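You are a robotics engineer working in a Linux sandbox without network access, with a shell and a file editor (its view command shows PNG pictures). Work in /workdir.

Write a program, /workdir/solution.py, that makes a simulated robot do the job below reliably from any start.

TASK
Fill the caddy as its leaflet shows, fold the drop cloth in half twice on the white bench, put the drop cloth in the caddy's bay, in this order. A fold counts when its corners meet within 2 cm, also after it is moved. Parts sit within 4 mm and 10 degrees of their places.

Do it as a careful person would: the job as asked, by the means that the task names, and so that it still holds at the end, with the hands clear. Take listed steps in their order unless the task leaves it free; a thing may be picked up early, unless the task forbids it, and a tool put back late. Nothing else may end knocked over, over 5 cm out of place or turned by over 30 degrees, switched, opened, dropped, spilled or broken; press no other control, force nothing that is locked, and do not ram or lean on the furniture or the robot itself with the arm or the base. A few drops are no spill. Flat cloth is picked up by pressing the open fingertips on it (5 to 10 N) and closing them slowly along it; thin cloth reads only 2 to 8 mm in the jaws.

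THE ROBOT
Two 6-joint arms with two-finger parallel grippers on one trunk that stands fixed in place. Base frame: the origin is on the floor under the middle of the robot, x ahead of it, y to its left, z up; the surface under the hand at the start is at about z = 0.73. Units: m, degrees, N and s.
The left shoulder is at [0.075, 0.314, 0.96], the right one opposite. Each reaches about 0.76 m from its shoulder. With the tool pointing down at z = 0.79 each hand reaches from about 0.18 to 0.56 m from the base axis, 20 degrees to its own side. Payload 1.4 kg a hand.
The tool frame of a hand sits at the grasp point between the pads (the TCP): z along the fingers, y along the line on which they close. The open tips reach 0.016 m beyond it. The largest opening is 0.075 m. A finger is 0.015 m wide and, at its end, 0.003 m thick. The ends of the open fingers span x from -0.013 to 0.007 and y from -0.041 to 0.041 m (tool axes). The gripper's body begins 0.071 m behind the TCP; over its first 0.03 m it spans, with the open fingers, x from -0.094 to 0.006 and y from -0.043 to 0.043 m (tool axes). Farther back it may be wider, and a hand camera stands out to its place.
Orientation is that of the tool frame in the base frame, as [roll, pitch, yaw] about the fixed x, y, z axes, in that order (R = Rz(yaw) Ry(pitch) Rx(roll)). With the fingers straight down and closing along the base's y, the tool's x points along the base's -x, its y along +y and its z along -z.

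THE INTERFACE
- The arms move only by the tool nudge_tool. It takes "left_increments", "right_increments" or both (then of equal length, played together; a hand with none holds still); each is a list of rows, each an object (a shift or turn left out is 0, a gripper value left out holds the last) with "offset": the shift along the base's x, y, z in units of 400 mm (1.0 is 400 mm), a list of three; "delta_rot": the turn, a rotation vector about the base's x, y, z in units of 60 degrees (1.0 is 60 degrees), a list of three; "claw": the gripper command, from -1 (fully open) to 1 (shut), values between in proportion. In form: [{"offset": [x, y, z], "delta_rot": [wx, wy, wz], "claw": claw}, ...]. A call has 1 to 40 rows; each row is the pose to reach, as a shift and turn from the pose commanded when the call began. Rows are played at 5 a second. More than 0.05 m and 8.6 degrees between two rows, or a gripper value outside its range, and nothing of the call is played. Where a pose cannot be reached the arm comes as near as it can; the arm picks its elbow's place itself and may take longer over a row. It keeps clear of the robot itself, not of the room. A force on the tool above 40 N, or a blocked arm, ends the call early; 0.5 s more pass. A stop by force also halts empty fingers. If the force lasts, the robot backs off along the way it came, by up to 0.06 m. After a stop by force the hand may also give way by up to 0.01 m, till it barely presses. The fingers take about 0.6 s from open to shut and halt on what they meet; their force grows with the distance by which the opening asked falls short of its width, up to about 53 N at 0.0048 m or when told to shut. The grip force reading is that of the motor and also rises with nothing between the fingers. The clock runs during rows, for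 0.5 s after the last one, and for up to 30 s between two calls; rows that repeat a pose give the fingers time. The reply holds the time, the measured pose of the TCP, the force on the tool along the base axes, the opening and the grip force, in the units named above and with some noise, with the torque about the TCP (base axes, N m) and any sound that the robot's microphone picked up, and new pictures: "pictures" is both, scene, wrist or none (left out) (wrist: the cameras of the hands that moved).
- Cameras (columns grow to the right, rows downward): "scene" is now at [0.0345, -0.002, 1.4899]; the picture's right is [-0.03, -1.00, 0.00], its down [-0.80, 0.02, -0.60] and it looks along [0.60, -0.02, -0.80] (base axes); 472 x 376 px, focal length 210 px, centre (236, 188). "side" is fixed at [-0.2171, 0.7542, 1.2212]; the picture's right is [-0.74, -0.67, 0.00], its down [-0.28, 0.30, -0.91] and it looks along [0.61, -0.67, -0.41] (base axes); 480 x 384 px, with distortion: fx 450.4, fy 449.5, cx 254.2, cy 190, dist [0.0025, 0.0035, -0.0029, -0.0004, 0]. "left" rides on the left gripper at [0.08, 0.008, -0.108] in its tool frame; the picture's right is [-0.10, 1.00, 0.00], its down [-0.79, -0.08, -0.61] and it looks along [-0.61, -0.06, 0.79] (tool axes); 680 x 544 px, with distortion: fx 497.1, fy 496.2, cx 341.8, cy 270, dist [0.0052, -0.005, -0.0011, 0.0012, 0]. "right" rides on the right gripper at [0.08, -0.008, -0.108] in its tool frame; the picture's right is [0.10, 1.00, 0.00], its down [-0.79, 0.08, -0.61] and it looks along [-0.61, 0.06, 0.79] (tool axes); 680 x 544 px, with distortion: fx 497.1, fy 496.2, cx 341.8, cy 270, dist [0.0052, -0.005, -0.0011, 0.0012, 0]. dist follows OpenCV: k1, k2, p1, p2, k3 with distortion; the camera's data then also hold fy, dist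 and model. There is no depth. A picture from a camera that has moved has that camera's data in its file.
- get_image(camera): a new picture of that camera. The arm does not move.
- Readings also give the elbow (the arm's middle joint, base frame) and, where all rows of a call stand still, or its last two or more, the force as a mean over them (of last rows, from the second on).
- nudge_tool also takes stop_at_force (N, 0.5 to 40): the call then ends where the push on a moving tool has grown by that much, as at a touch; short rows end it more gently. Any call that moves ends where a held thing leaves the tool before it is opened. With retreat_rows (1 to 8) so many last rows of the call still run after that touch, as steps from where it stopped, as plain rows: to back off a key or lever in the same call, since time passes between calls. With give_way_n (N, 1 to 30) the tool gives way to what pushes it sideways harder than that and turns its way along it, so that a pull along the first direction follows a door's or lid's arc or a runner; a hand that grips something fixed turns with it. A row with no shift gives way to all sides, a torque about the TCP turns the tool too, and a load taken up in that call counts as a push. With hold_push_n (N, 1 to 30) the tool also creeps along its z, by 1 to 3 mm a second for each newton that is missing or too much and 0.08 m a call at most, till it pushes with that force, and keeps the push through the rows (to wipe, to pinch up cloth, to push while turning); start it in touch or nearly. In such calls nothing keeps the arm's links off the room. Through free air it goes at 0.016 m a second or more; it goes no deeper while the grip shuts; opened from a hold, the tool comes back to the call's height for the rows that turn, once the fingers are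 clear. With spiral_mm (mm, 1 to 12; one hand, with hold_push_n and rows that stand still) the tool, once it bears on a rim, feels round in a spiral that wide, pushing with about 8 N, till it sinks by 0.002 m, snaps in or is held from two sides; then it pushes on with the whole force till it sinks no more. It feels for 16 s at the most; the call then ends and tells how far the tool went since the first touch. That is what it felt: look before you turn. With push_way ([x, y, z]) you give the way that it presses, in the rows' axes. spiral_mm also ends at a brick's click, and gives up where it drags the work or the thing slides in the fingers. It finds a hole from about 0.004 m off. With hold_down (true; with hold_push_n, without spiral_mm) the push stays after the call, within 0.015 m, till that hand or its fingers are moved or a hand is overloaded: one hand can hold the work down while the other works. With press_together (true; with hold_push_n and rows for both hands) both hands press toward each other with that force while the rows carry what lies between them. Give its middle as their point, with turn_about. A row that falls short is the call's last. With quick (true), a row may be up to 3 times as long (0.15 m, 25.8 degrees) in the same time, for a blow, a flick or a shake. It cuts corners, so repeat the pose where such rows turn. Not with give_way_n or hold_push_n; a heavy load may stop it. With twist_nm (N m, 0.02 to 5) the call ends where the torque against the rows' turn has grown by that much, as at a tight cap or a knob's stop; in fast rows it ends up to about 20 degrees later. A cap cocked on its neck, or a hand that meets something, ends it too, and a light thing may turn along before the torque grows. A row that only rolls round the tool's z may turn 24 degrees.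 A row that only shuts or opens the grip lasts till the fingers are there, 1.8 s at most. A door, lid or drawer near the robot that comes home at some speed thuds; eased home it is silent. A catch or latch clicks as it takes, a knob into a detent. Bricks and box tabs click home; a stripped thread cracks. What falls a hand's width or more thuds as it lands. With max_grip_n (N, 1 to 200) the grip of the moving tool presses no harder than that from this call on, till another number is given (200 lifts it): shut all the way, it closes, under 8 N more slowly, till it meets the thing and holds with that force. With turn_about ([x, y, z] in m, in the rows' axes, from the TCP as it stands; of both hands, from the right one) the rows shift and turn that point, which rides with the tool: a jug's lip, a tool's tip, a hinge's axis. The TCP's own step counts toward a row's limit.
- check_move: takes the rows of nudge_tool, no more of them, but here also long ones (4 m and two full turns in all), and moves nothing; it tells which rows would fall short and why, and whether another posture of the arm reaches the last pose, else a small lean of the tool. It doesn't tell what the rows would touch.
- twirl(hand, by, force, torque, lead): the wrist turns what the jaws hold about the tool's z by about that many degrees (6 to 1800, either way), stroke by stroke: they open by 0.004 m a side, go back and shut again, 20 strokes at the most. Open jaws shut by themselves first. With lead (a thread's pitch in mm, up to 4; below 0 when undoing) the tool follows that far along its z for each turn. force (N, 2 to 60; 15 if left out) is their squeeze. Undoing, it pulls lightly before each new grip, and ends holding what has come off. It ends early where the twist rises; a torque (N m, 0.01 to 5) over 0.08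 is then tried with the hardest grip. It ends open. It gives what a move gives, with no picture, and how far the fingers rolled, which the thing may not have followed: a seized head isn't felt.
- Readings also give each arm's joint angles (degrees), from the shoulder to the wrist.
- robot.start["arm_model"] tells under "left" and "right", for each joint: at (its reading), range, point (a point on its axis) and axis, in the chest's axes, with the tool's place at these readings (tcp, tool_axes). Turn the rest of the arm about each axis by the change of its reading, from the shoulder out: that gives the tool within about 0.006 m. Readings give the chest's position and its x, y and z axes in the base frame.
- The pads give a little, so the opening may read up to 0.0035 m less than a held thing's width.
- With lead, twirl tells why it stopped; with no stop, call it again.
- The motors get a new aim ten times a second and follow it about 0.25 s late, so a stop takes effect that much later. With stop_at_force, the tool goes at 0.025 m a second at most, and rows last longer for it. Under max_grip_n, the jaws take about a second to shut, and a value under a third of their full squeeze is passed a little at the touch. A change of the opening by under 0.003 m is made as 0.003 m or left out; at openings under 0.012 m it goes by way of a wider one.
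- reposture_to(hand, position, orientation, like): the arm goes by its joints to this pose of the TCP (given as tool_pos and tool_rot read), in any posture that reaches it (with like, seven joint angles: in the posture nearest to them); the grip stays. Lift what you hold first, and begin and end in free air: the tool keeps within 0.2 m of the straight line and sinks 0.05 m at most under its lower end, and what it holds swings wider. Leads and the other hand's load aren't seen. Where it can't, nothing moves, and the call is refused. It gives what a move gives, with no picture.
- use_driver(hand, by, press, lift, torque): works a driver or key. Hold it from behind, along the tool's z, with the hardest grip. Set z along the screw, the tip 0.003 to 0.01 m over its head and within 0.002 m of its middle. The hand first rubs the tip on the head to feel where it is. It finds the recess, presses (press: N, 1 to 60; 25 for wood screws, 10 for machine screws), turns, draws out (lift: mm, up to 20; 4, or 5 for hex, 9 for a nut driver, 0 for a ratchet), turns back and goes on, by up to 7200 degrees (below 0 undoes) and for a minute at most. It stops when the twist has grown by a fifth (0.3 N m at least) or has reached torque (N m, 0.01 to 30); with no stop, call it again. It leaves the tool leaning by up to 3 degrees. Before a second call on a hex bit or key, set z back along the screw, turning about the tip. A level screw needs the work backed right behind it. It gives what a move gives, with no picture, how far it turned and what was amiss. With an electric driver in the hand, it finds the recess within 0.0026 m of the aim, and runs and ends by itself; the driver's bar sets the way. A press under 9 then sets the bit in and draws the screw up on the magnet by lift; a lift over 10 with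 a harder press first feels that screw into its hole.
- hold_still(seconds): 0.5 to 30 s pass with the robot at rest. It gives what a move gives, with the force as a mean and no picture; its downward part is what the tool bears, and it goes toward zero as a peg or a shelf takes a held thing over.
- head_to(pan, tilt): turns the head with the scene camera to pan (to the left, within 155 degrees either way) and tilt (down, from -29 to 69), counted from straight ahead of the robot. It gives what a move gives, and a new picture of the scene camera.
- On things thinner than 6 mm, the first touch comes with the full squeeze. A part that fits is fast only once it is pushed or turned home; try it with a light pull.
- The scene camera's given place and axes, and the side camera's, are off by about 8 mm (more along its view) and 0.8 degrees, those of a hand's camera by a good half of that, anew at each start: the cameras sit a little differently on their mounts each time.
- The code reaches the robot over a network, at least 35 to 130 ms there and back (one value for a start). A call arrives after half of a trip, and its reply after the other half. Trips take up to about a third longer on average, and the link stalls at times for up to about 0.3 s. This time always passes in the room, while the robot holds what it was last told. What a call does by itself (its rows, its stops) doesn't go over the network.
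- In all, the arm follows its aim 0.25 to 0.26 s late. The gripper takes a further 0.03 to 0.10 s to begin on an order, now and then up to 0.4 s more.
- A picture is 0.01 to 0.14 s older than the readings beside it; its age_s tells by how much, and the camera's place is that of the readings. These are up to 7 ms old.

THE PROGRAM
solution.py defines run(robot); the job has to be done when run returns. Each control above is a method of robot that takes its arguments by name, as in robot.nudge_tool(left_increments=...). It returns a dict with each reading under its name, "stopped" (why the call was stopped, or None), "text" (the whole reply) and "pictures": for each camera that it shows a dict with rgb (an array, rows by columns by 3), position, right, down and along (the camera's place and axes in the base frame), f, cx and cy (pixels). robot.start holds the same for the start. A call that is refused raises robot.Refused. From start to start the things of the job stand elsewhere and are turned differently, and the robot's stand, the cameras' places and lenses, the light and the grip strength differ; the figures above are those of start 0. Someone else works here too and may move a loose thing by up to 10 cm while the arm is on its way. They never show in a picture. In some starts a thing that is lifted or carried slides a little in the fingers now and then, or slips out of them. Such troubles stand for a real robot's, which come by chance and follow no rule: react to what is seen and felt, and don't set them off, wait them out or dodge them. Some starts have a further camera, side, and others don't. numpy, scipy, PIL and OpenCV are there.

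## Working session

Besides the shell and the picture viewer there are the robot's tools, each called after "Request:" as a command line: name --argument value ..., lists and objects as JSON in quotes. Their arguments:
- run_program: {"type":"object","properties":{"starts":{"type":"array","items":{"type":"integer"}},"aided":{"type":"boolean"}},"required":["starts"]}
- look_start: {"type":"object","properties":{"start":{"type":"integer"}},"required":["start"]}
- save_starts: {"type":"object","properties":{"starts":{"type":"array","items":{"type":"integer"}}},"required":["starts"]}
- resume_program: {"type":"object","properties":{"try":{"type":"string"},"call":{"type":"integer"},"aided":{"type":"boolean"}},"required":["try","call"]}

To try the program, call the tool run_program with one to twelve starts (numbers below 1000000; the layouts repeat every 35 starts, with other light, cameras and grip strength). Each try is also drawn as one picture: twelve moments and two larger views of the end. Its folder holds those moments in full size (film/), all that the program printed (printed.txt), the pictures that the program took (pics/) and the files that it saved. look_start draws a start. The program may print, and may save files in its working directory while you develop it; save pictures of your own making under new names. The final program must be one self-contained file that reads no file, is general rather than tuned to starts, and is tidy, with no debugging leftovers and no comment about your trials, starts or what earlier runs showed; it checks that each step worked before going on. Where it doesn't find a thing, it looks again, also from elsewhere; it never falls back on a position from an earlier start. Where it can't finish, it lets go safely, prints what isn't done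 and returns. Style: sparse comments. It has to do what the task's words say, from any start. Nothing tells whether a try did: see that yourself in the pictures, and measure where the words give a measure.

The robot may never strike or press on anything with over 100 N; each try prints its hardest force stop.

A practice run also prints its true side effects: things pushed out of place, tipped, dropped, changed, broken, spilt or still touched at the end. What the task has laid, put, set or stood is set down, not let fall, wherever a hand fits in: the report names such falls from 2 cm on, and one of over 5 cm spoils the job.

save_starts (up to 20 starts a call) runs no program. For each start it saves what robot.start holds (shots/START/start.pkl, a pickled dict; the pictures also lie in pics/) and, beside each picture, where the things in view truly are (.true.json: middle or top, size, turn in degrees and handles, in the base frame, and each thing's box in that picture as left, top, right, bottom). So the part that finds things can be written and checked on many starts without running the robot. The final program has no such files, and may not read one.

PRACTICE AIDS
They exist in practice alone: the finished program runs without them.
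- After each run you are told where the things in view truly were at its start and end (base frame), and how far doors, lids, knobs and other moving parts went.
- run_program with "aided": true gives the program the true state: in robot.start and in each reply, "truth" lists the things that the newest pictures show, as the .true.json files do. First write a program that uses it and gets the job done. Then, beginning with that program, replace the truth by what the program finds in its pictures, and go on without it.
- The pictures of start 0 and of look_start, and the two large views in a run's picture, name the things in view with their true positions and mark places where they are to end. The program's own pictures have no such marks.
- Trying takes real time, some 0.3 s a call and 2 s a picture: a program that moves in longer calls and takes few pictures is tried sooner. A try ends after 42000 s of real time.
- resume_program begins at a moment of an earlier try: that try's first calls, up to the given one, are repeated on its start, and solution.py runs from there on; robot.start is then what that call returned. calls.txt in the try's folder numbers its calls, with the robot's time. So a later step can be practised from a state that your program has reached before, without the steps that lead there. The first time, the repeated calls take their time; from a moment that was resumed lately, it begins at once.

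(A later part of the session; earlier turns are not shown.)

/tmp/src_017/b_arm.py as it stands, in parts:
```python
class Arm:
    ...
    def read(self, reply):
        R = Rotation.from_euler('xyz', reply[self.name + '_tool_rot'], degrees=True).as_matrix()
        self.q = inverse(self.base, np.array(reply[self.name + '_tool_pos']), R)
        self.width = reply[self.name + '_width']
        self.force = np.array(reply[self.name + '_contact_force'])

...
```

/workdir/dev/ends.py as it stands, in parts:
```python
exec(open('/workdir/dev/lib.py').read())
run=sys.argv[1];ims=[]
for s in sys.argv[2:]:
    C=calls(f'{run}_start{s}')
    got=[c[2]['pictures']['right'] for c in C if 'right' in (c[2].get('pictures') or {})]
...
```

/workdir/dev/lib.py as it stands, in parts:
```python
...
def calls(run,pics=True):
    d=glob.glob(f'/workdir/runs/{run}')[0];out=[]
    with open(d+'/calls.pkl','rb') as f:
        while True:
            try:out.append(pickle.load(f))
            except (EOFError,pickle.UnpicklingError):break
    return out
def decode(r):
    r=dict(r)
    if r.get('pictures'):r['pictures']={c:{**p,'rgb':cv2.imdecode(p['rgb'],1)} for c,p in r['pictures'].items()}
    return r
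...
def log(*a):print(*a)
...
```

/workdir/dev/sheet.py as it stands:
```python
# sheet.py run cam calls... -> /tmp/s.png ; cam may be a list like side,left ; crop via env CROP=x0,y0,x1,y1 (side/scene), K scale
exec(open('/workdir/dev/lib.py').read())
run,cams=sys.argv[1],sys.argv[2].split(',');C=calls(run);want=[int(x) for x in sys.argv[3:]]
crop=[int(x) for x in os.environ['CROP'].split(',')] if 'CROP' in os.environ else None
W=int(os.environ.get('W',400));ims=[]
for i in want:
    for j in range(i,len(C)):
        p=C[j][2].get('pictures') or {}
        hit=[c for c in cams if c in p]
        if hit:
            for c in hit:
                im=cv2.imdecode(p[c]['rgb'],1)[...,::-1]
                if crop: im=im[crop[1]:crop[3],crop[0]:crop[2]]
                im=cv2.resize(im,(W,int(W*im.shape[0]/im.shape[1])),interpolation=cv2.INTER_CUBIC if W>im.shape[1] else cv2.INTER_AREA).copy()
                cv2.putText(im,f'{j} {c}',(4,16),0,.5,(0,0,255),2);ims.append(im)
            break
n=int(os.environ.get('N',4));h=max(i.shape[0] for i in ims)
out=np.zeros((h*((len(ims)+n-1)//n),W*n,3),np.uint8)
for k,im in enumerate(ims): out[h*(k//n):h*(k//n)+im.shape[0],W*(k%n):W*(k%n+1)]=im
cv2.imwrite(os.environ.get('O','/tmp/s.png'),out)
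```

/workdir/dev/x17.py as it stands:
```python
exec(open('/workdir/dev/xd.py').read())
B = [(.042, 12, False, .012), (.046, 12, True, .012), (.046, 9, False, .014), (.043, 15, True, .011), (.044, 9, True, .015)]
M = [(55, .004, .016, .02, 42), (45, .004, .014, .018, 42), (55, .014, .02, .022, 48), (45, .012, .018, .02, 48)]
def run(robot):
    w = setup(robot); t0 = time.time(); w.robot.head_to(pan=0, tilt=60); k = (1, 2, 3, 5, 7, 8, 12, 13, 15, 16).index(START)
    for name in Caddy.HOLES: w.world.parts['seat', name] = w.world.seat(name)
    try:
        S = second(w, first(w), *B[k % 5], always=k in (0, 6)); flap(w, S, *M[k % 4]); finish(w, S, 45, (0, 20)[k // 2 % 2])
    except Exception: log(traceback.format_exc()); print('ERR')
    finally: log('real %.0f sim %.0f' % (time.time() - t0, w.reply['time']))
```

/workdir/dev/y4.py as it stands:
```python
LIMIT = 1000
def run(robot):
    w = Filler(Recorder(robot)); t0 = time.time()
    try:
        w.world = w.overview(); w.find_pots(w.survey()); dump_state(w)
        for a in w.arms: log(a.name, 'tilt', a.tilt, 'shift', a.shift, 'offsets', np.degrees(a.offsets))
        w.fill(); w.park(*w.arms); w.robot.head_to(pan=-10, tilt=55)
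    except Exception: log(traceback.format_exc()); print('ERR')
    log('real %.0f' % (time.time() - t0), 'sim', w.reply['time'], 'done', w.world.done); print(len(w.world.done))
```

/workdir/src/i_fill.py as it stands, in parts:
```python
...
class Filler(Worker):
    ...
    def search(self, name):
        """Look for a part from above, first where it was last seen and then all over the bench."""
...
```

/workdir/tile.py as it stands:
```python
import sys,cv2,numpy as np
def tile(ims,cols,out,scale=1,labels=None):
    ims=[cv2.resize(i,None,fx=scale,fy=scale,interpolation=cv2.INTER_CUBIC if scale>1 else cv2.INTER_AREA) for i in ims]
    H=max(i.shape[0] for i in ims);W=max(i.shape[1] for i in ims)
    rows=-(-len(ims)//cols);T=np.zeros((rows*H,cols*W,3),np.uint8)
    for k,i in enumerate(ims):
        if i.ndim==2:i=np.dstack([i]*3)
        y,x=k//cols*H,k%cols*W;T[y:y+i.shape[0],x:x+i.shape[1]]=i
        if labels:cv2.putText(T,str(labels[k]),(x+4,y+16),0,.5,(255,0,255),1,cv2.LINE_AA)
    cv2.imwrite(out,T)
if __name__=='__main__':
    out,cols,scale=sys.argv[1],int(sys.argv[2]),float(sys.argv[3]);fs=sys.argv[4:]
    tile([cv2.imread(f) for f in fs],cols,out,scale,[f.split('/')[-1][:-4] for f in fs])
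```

View /tmp/s.png

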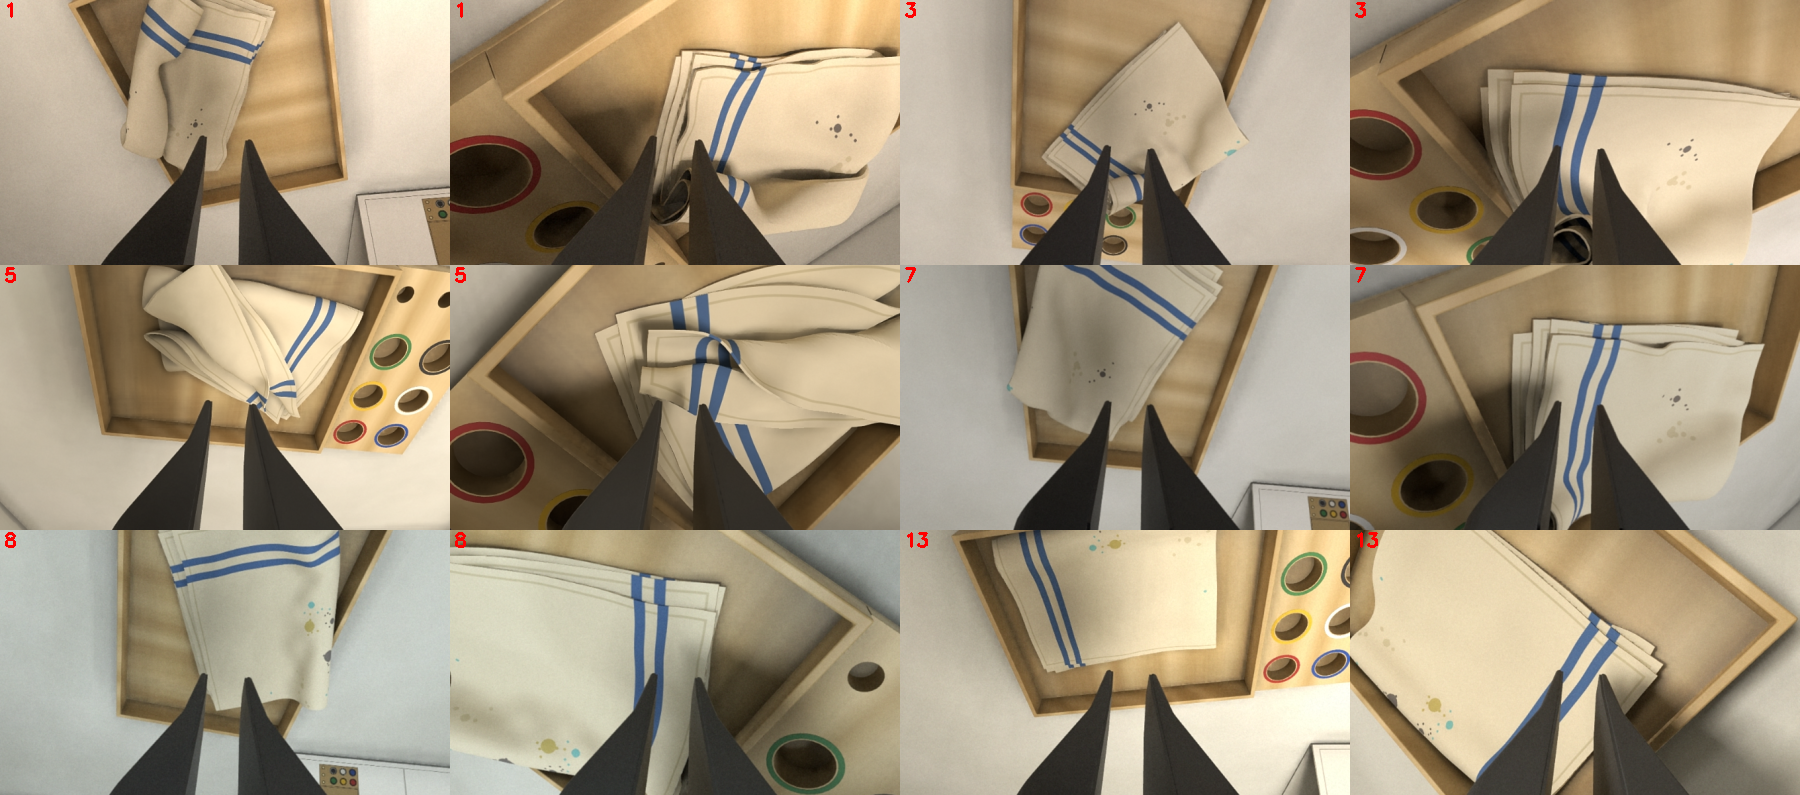

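```bash
cd /workdir; cat > /tmp/h.py <<'E'
import re,sys,ast,numpy as np
np.set_printoptions(precision=0,suppress=True,linewidth=200)
for s in sys.argv[2:]:
    L=open(f'runs/{sys.argv[1]}_start{s}/log.txt').read().split('\n');C=[(l.split()[1],np.array(ast.literal_eval(re.search(r'\[\[.*\]\]',l).group()))) for l in L if l.startswith('   CLOTH')]
    site=[l for l in L if 'SITE' in l][0];ang=np.radians(float(site.split(']')[1].split()[0]));n=np.array([np.cos(ang),np.sin(ang),0]);e=np.array([-n[1],n[0],0]);M=np.c_[e,n,[0,0,1]]
    i=[k for k,(t,c) in enumerate(C) if t=='FOLD2'][0];print('--',s)
    for t,c in C[i-4:i]:
        c=c[[0,3,2,1]];print('  ',str((((c-c.mean(0))@M)*1000).round().astype(int).tolist()).replace(' ',''),'z',round(1000*(c[:,2].mean()-.73)),'e',round(1000*c.mean(0)@e))
E
python /tmp/h.py 025 1 3 5 7 8 13 16 15; W=420 N=4 python dev/sheet.py 025_start8 left,side 36 39 41 43 45 47 49 51;
```

```text
-- 1
   [[5,3,1],[2,3,-2],[-2,-4,0],[-4,-2,2]] z 14 e 153
   [[11,-3,0],[9,2,-2],[-10,1,-1],[-11,0,3]] z 18 e 27
   [[13,-2,-1],[4,1,-1],[-7,1,-1],[-9,0,1]] z 2 e 31
   [[11,-2,-3],[1,2,-3],[-6,1,1],[-6,-1,3]] z 4 e 69
-- 3
   [[10,3,1],[4,8,-4],[-2,1,-4],[-12,-12,5]] z 19 e 169
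   [[17,-3,0],[5,3,-5],[-11,2,-3],[-11,-3,7]] z 21 e 43
   [[20,-4,-1],[1,2,-1],[-8,3,0],[-13,-1,0]] z 2 e 47
   [[15,-6,-2],[-2,3,-2],[-10,4,2],[-3,0,3]] z 3 e 87
-- 5
   [[9,5,2],[-1,2,-3],[-5,-2,-2],[-4,-4,2]] z 19 e 214
   [[9,-4,2],[0,2,-2],[-4,2,-1],[-5,0,2]] z 18 e 33
   [[7,-3,-1],[5,2,0],[-2,3,4],[-11,-2,-1]] z 2 e 29
   [[5,-2,-3],[4,2,-1],[-4,2,1],[-5,-2,3]] z 4 e 72
-- 7
   [[9,1,3],[-2,4,-3],[-5,-1,-2],[-3,-4,1]] z 6 e 141
   [[10,-2,1],[1,5,-3],[-5,0,-2],[-6,-3,2]] z 17 e 38
   [[15,-1,-1],[-2,5,-1],[-6,-1,0],[-7,-3,2]] z 2 e 36
   [[11,1,-2],[-4,6,-2],[-5,0,1],[-2,-7,2]] z 3 e 74
-- 8
   [[9,6,2],[6,6,-4],[-2,4,-6],[-13,-16,7]] z 14 e 158
   [[9,-5,0],[6,-1,-4],[-1,6,-6],[-14,0,9]] z 23 e -68
   [[21,-4,0],[2,-1,0],[-1,3,0],[-22,2,0]] z 1 e -84
   [[12,-3,-2],[-3,-1,-2],[-6,3,0],[-3,1,3]] z 3 e -36
-- 13
   [[11,10,2],[4,6,-4],[-9,-8,-2],[-6,-8,5]] z 26 e 215
   [[18,-1,2],[10,0,-4],[-16,1,-4],[-13,-1,8]] z 22 e 32
   [[26,2,-1],[-4,3,-1],[-14,0,0],[-8,-6,1]] z 2 e 29
   [[16,-2,-2],[-5,4,-1],[-9,0,1],[-2,-2,3]] z 3 e 81
-- 16
   [[15,9,-1],[-10,11,2],[-2,-11,-4],[-3,-9,2]] z 22 e 82
   [[9,-3,-3],[3,1,3],[-7,0,-4],[-5,2,4]] z 20 e -136
   [[23,-7,-1],[9,-1,0],[-18,3,-1],[-14,5,3]] z 2 e -122
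   [[22,-7,-1],[11,0,0],[-18,3,-1],[-14,4,2]] z 2 e -123
-- 15
   [[20,-18,7],[16,71,-8],[-32,-16,-6],[-4,-37,8]] z 9 e 159
   [[-18,-35,10],[58,63,-10],[-17,3,-8],[-24,-32,10]] z 11 e 65
   [[-18,-30,0],[59,60,0],[-19,1,1],[-22,-31,0]] z 1 e 66
   [[-9,-29,-2],[64,35,-2],[-39,25,3],[-16,-31,0]] z 3 e 86
```

View /tmp/s.png

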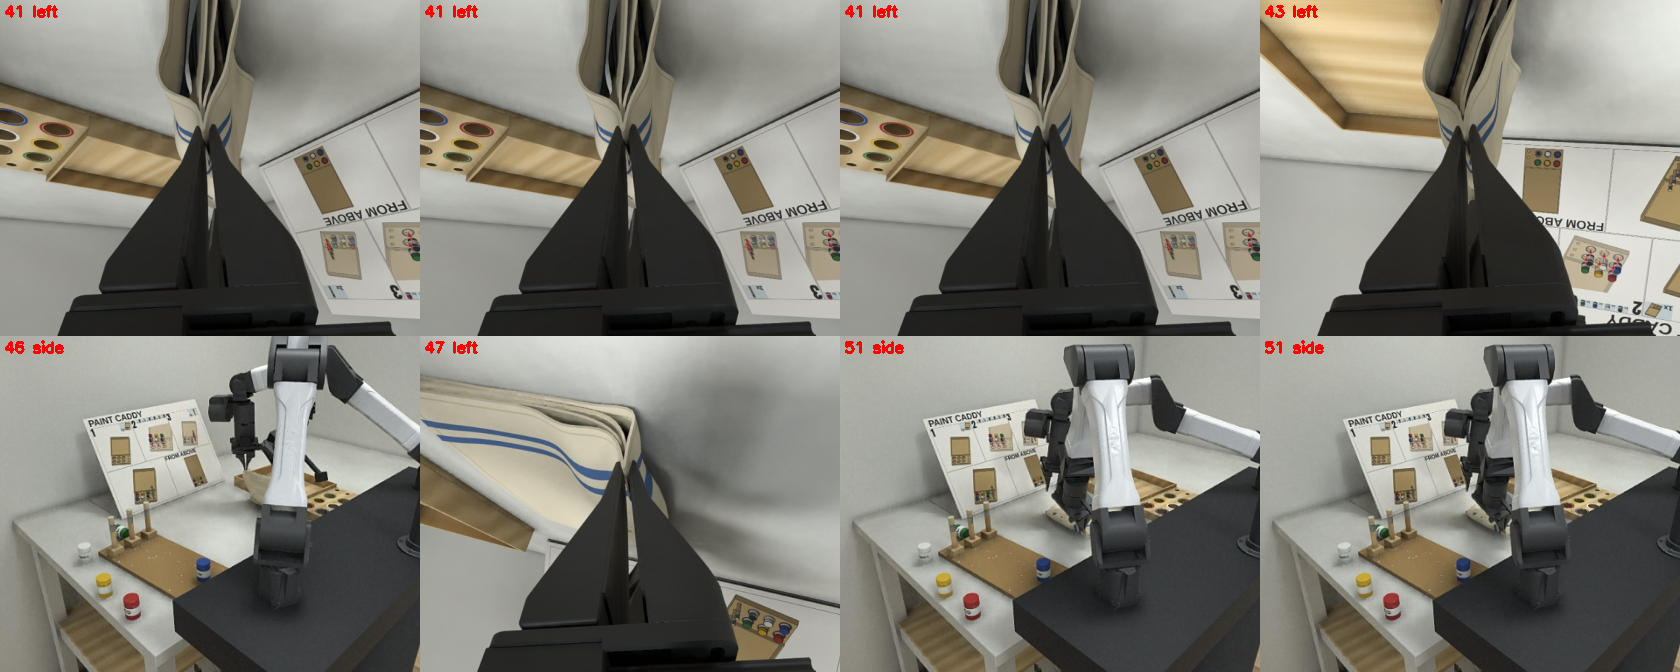

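```bash
cd /workdir; sed -n '/>> FOLD1/,/>> smoothed/p' runs/025_start12/log.txt | cut -c1-190; sed -n '/>> FOLD1/,/>> smoothed/p' runs/025_start2/log.txt | cut -c1-190 | grep -v CLOTH; tail -32 runs/025_start16/log.txt | grep -v "^  File\|^    " | cut -c1-230
```

```text
   >> FOLD1 [[-7,3],[-4,1]]
   GAPS 0.000 0/0
27 over left p [0.3639 0.0642 0.7542] pitch 25.2 F [ 0.5 -0.3  3.1] w 0.0462 g 0.1 stop None
28 touched left p [0.3652 0.0619 0.7484] pitch 25.6 F [-0.4  2.4  6.8] w 0.0462 g 0.2 stop None
29 pressed left p [0.3642 0.0651 0.7463] pitch 25.0 F [-0.8  0.5 15.5] w 0.0462 g 0.1 stop None
   >> pressed off [-1,1,1] slope 0 lean 25
30 closed left p [0.3662 0.0627 0.7488] pitch 25.7 F [-1.   0.5  3.9] w 0.0112 g 0.1 stop stopped in row 5 (left hand): the held thing left the tool; the commanded pose is now the measured o
32 eased left p [0.3649 0.0642 0.7514] pitch 25.3 F [ 2.4 -2.  -0.2] w 0.0028 g 53.2 stop None
   >> nipped left w 0.0028 z 8 stops 0
   CLOTH B 34 t 61 [[0.437, 0.169, 0.733], [0.251, 0.023, 0.733], [0.242, 0.007, 0.733], [0.439, 0.162, 0.731]] 0.756 0.47
   >> B (0.046, 12, True, 0.012) top [22,41] bottom [22,25] now [[-7,3],[-7,17]]
   GAPS pair 0.000 [[8.0, -0.0, 1.0], [-3.0, 2.0, 3.0]]
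   GAPS sidle 0.024 back 0.00
42 smoothed left p [0.4513 0.1255 0.7455] pitch 7.2 F [-7.8  0.4  8.4] w 0.0000 g 39.8 stop None
42 smoothed right p [ 0.2936 -0.0034  0.747 ] pitch 16.3 F [5.  2.9 7.5] w 0.0000 g 39.4 stop None
   CLOTH smooth 47 t 86 [[0.462, 0.18, 0.733], [0.237, 0.008, 0.733], [0.23, -0.007, 0.733], [0.464, 0.174, 0.731]] 0.744 0.51
   >> smoothed [[-6,2],[-8,15]] lengths [283,296]
   >> FOLD1 [[-2,3],[-4,3]]
   GAPS 0.000 0/0
28 over left p [0.3699 0.0665 0.7544] pitch 25.3 F [ 0.   0.5 -2.8] w 0.0462 g 0.1 stop None
29 touched left p [0.3719 0.0628 0.7483] pitch 25.8 F [-3.9  3.6  6.2] w 0.0462 g 0.0 stop None
30 pressed left p [0.3709 0.0659 0.7468] pitch 25.2 F [-0.6  0.5 15.3] w 0.0462 g 0.0 stop None
   >> pressed off [1,1,1] slope 0 lean 25
31 closed left p [0.3718 0.0629 0.748 ] pitch 25.8 F [-0.5  1.1  1.9] w 0.0098 g 1.8 stop stopped in row 5 (left hand): the held thing left the tool; the commanded pose is now the measured o
33 eased left p [0.3693 0.0645 0.7499] pitch 25.2 F [ 2.2 -1.3 -0.7] w 0.0022 g 57.4 stop None
   >> nipped left w 0.0022 z 6 stops 0
   >> B (0.046, 12, True, 0.012) top [23,17] bottom [2,4] now [[-16,-19],[-12,16]]
   GAPS pair 0.000 [[-3.0, -1.0, -0.0], [1.0, 2.0, 1.0]]
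   GAPS sidle 0.027 back 0.00
43 smoothed left p [0.4524 0.1162 0.7479] pitch 6.6 F [-9.4  0.1  9.2] w 0.0000 g 43.3 stop None
43 smoothed right p [0.302  0.0062 0.746 ] pitch 16.1 F [4.4 4.8 5. ] w 0.0000 g 42.5 stop None
   >> smoothed [[-16,-17],[-12,16]] lengths [264,297]
   >> pressed off [0,0,-2] slope 0 lean 22
42 closed right p [ 0.4673 -0.0838  0.7441] pitch 22.3 F [-3.2 -0.5 12.3] w 0.0111 g 0.0 stop None
44 eased right p [ 0.4673 -0.0882  0.7451] pitch 21.0 F [4.2 0.6 0.9] w 0.0011 g 55.0 stop None
   >> nipped right w 0.0011 z 1 stops 0
   GAPS SITE [ 0.34 -0.12] -7 ground 0.00 C 0.96 M 0.00
   GAPS 0.002 -7/9 -44/23 -36/25 -28/30 | 2/6 7/18 3/12 1/9
45 arc 4 right p [ 0.4637 -0.0903  0.8921] pitch 17.7 F [ 0.5 -0.3 -3.4] w 0.0010 g 55.3 stop None
45 arc 4 left p [0.3566 0.0483 0.8986] pitch 30.9 F [-0.4 -0.8 -4. ] w 0.0032 g 54.6 stop None
   CLOTH arc 46 t 89 [[0.333, 0.057, 0.751], [0.313, 0.042, 0.754], [0.311, 0.043, 0.748], [0.332, 0.032, 0.754]] 0.896 0.1
47 arc 7 right p [ 0.5084 -0.1791  0.8965] pitch 4.7 F [-7.2 -3.2 -1.7] w 0.0010 g 55.2 stop None
47 arc 7 left p [ 0.341  -0.1492  0.8955] pitch 33.1 F [-3.5  6.8 -1.6] w 0.0031 g 55.4 stop None
   CLOTH arc 48 t 93 [[0.306, -0.165, 0.747], [0.309, -0.18, 0.754], [0.307, -0.182, 0.746], [0.309, -0.172, 0.753]] 0.892 0.1
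49 arc 9 right p [ 0.5099 -0.1739  0.8803] pitch 7.9 F [-8.1 -3.8 -0.2] w 0.0010 g 55.1 stop None
49 arc 9 left p [ 0.3444 -0.1387  0.8734] pitch 32.5 F [ 4.8 -6.7  0.6] w 0.0031 g 55.1 stop None
   CLOTH arc 50 t 95 [[0.306, -0.137, 0.731], [0.313, -0.175, 0.735], [0.311, -0.179, 0.731], [0.31, -0.151, 0.732]] 0.874 0.11
51 arc 13 right p [ 0.5113 -0.1716  0.8744] pitch 8.4 F [-8.2 -4.2 -0.7] w 0.0010 g 55.2 stop None
51 arc 13 left p [ 0.3453 -0.1396  0.8739] pitch 33.1 F [ 3.1 -6.6 -0.7] w 0.0031 g 54.4 stop None
   CLOTH arc 52 t 96 [[0.305, -0.139, 0.731], [0.311, -0.176, 0.734], [0.31, -0.18, 0.731], [0.31, -0.151, 0.732]] 0.87 0.12
   CLOTH FOLD2 55 t 98 [[0.287, -0.162, 0.733], [0.299, -0.182, 0.736], [0.298, -0.184, 0.731], [0.303, -0.163, 0.735]] 0.869 0.14
   >> FOLD2 25 [[9,11,-1],[-9,-4,2],[-11,-3,-3],[11,-5,1]] z 1
   >> K [[-35,-41,3],[-20,-59,6],[-21,-61,1],[-19,-40,5]] left tip [14,-23,131] w 0.0031
   GAPS pair 0.010 [[2.0, 8.0, 3.0], [1.0, -2.0, -41.0]]
   GAPS sidle -0.018 back 0.24
Traceback (most recent call last):
<run_path>.Trouble: no way

real 646 sim 98
```

```bash
cd /workdir; cat > dev/bpics.py <<'E'
# bpics.py run starts.. : left wrist pictures before and after the first B pinch
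exec(open('/workdir/dev/lib.py').read())
import re
run=sys.argv[1];ims=[]
for s in sys.argv[2:]:
    C=calls(f'{run}_start{s}');L=open(f'/workdir/runs/{run}_start{s}/log.txt').read().split('>> FOLD1')[1]
    for tag in ('over left','eased left'):
        i=int(re.search(r'(\d+) '+tag,L).group(1));p=C[i][2]['pictures']['left']
        im=cv2.imdecode(p['rgb'],1)[...,::-1][60:360,100:580];im=cv2.resize(im,(400,250),interpolation=cv2.INTER_AREA).copy();cv2.putText(im,s,(4,16),0,.6,(0,0,255),2);ims.append(im)
n=4;ims+=[ims[0]*0]*(-len(ims)%n);cv2.imwrite('/tmp/s.png',np.vstack([np.hstack(ims[i:i+n]) for i in range(0,len(ims),n)]))
E
python dev/bpics.py 025 2 12 15 3 8 13 5 7
```

```text
(no output)
```

View /tmp/s.png

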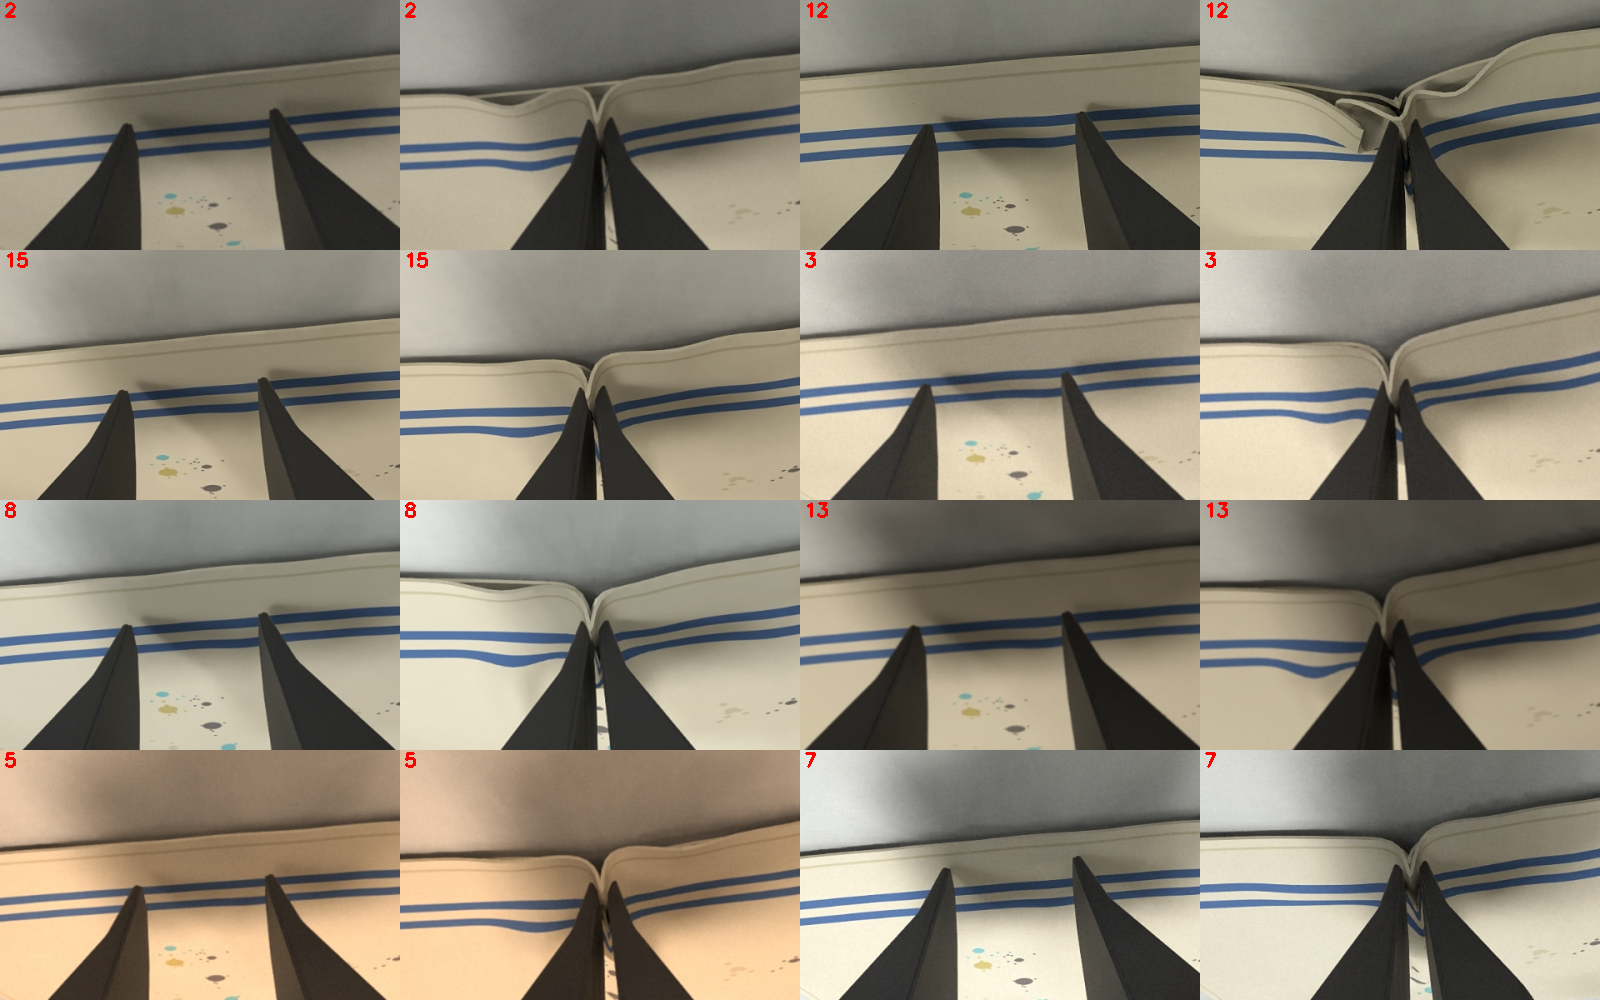

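```bash
cd /workdir && ls && wc -l src/*.py dev/xb.py dev/xs.py dev/xd.py dev/x17.py dev/y4.py dev/rec.py && cat mk.sh
```

```text
__pycache__
dev
exp
mk.sh
pics
runs
shots
solution.py
src
start0
states
tile.py
v
   119 src/a_base.py
   241 src/b_arm.py
   193 src/c_view.py
   198 src/d_marks.py
   170 src/e_world.py
   150 src/f_hands.py
   269 src/g_parts.py
   143 src/h_grasp.py
   321 src/i_fill.py
    54 src/p_cloth.py
    91 dev/xb.py
    40 dev/xs.py
   109 dev/xd.py
    10 dev/x17.py
     9 dev/y4.py
    60 dev/rec.py
  2177 total
#!/bin/bash
# mk.sh driver : src + dev harness + experiment driver -> solution.py
cat /workdir/src/*.py /workdir/dev/rec.py /workdir/dev/$1.py > /workdir/solution.py && python -m py_compile /workdir/solution.py
```

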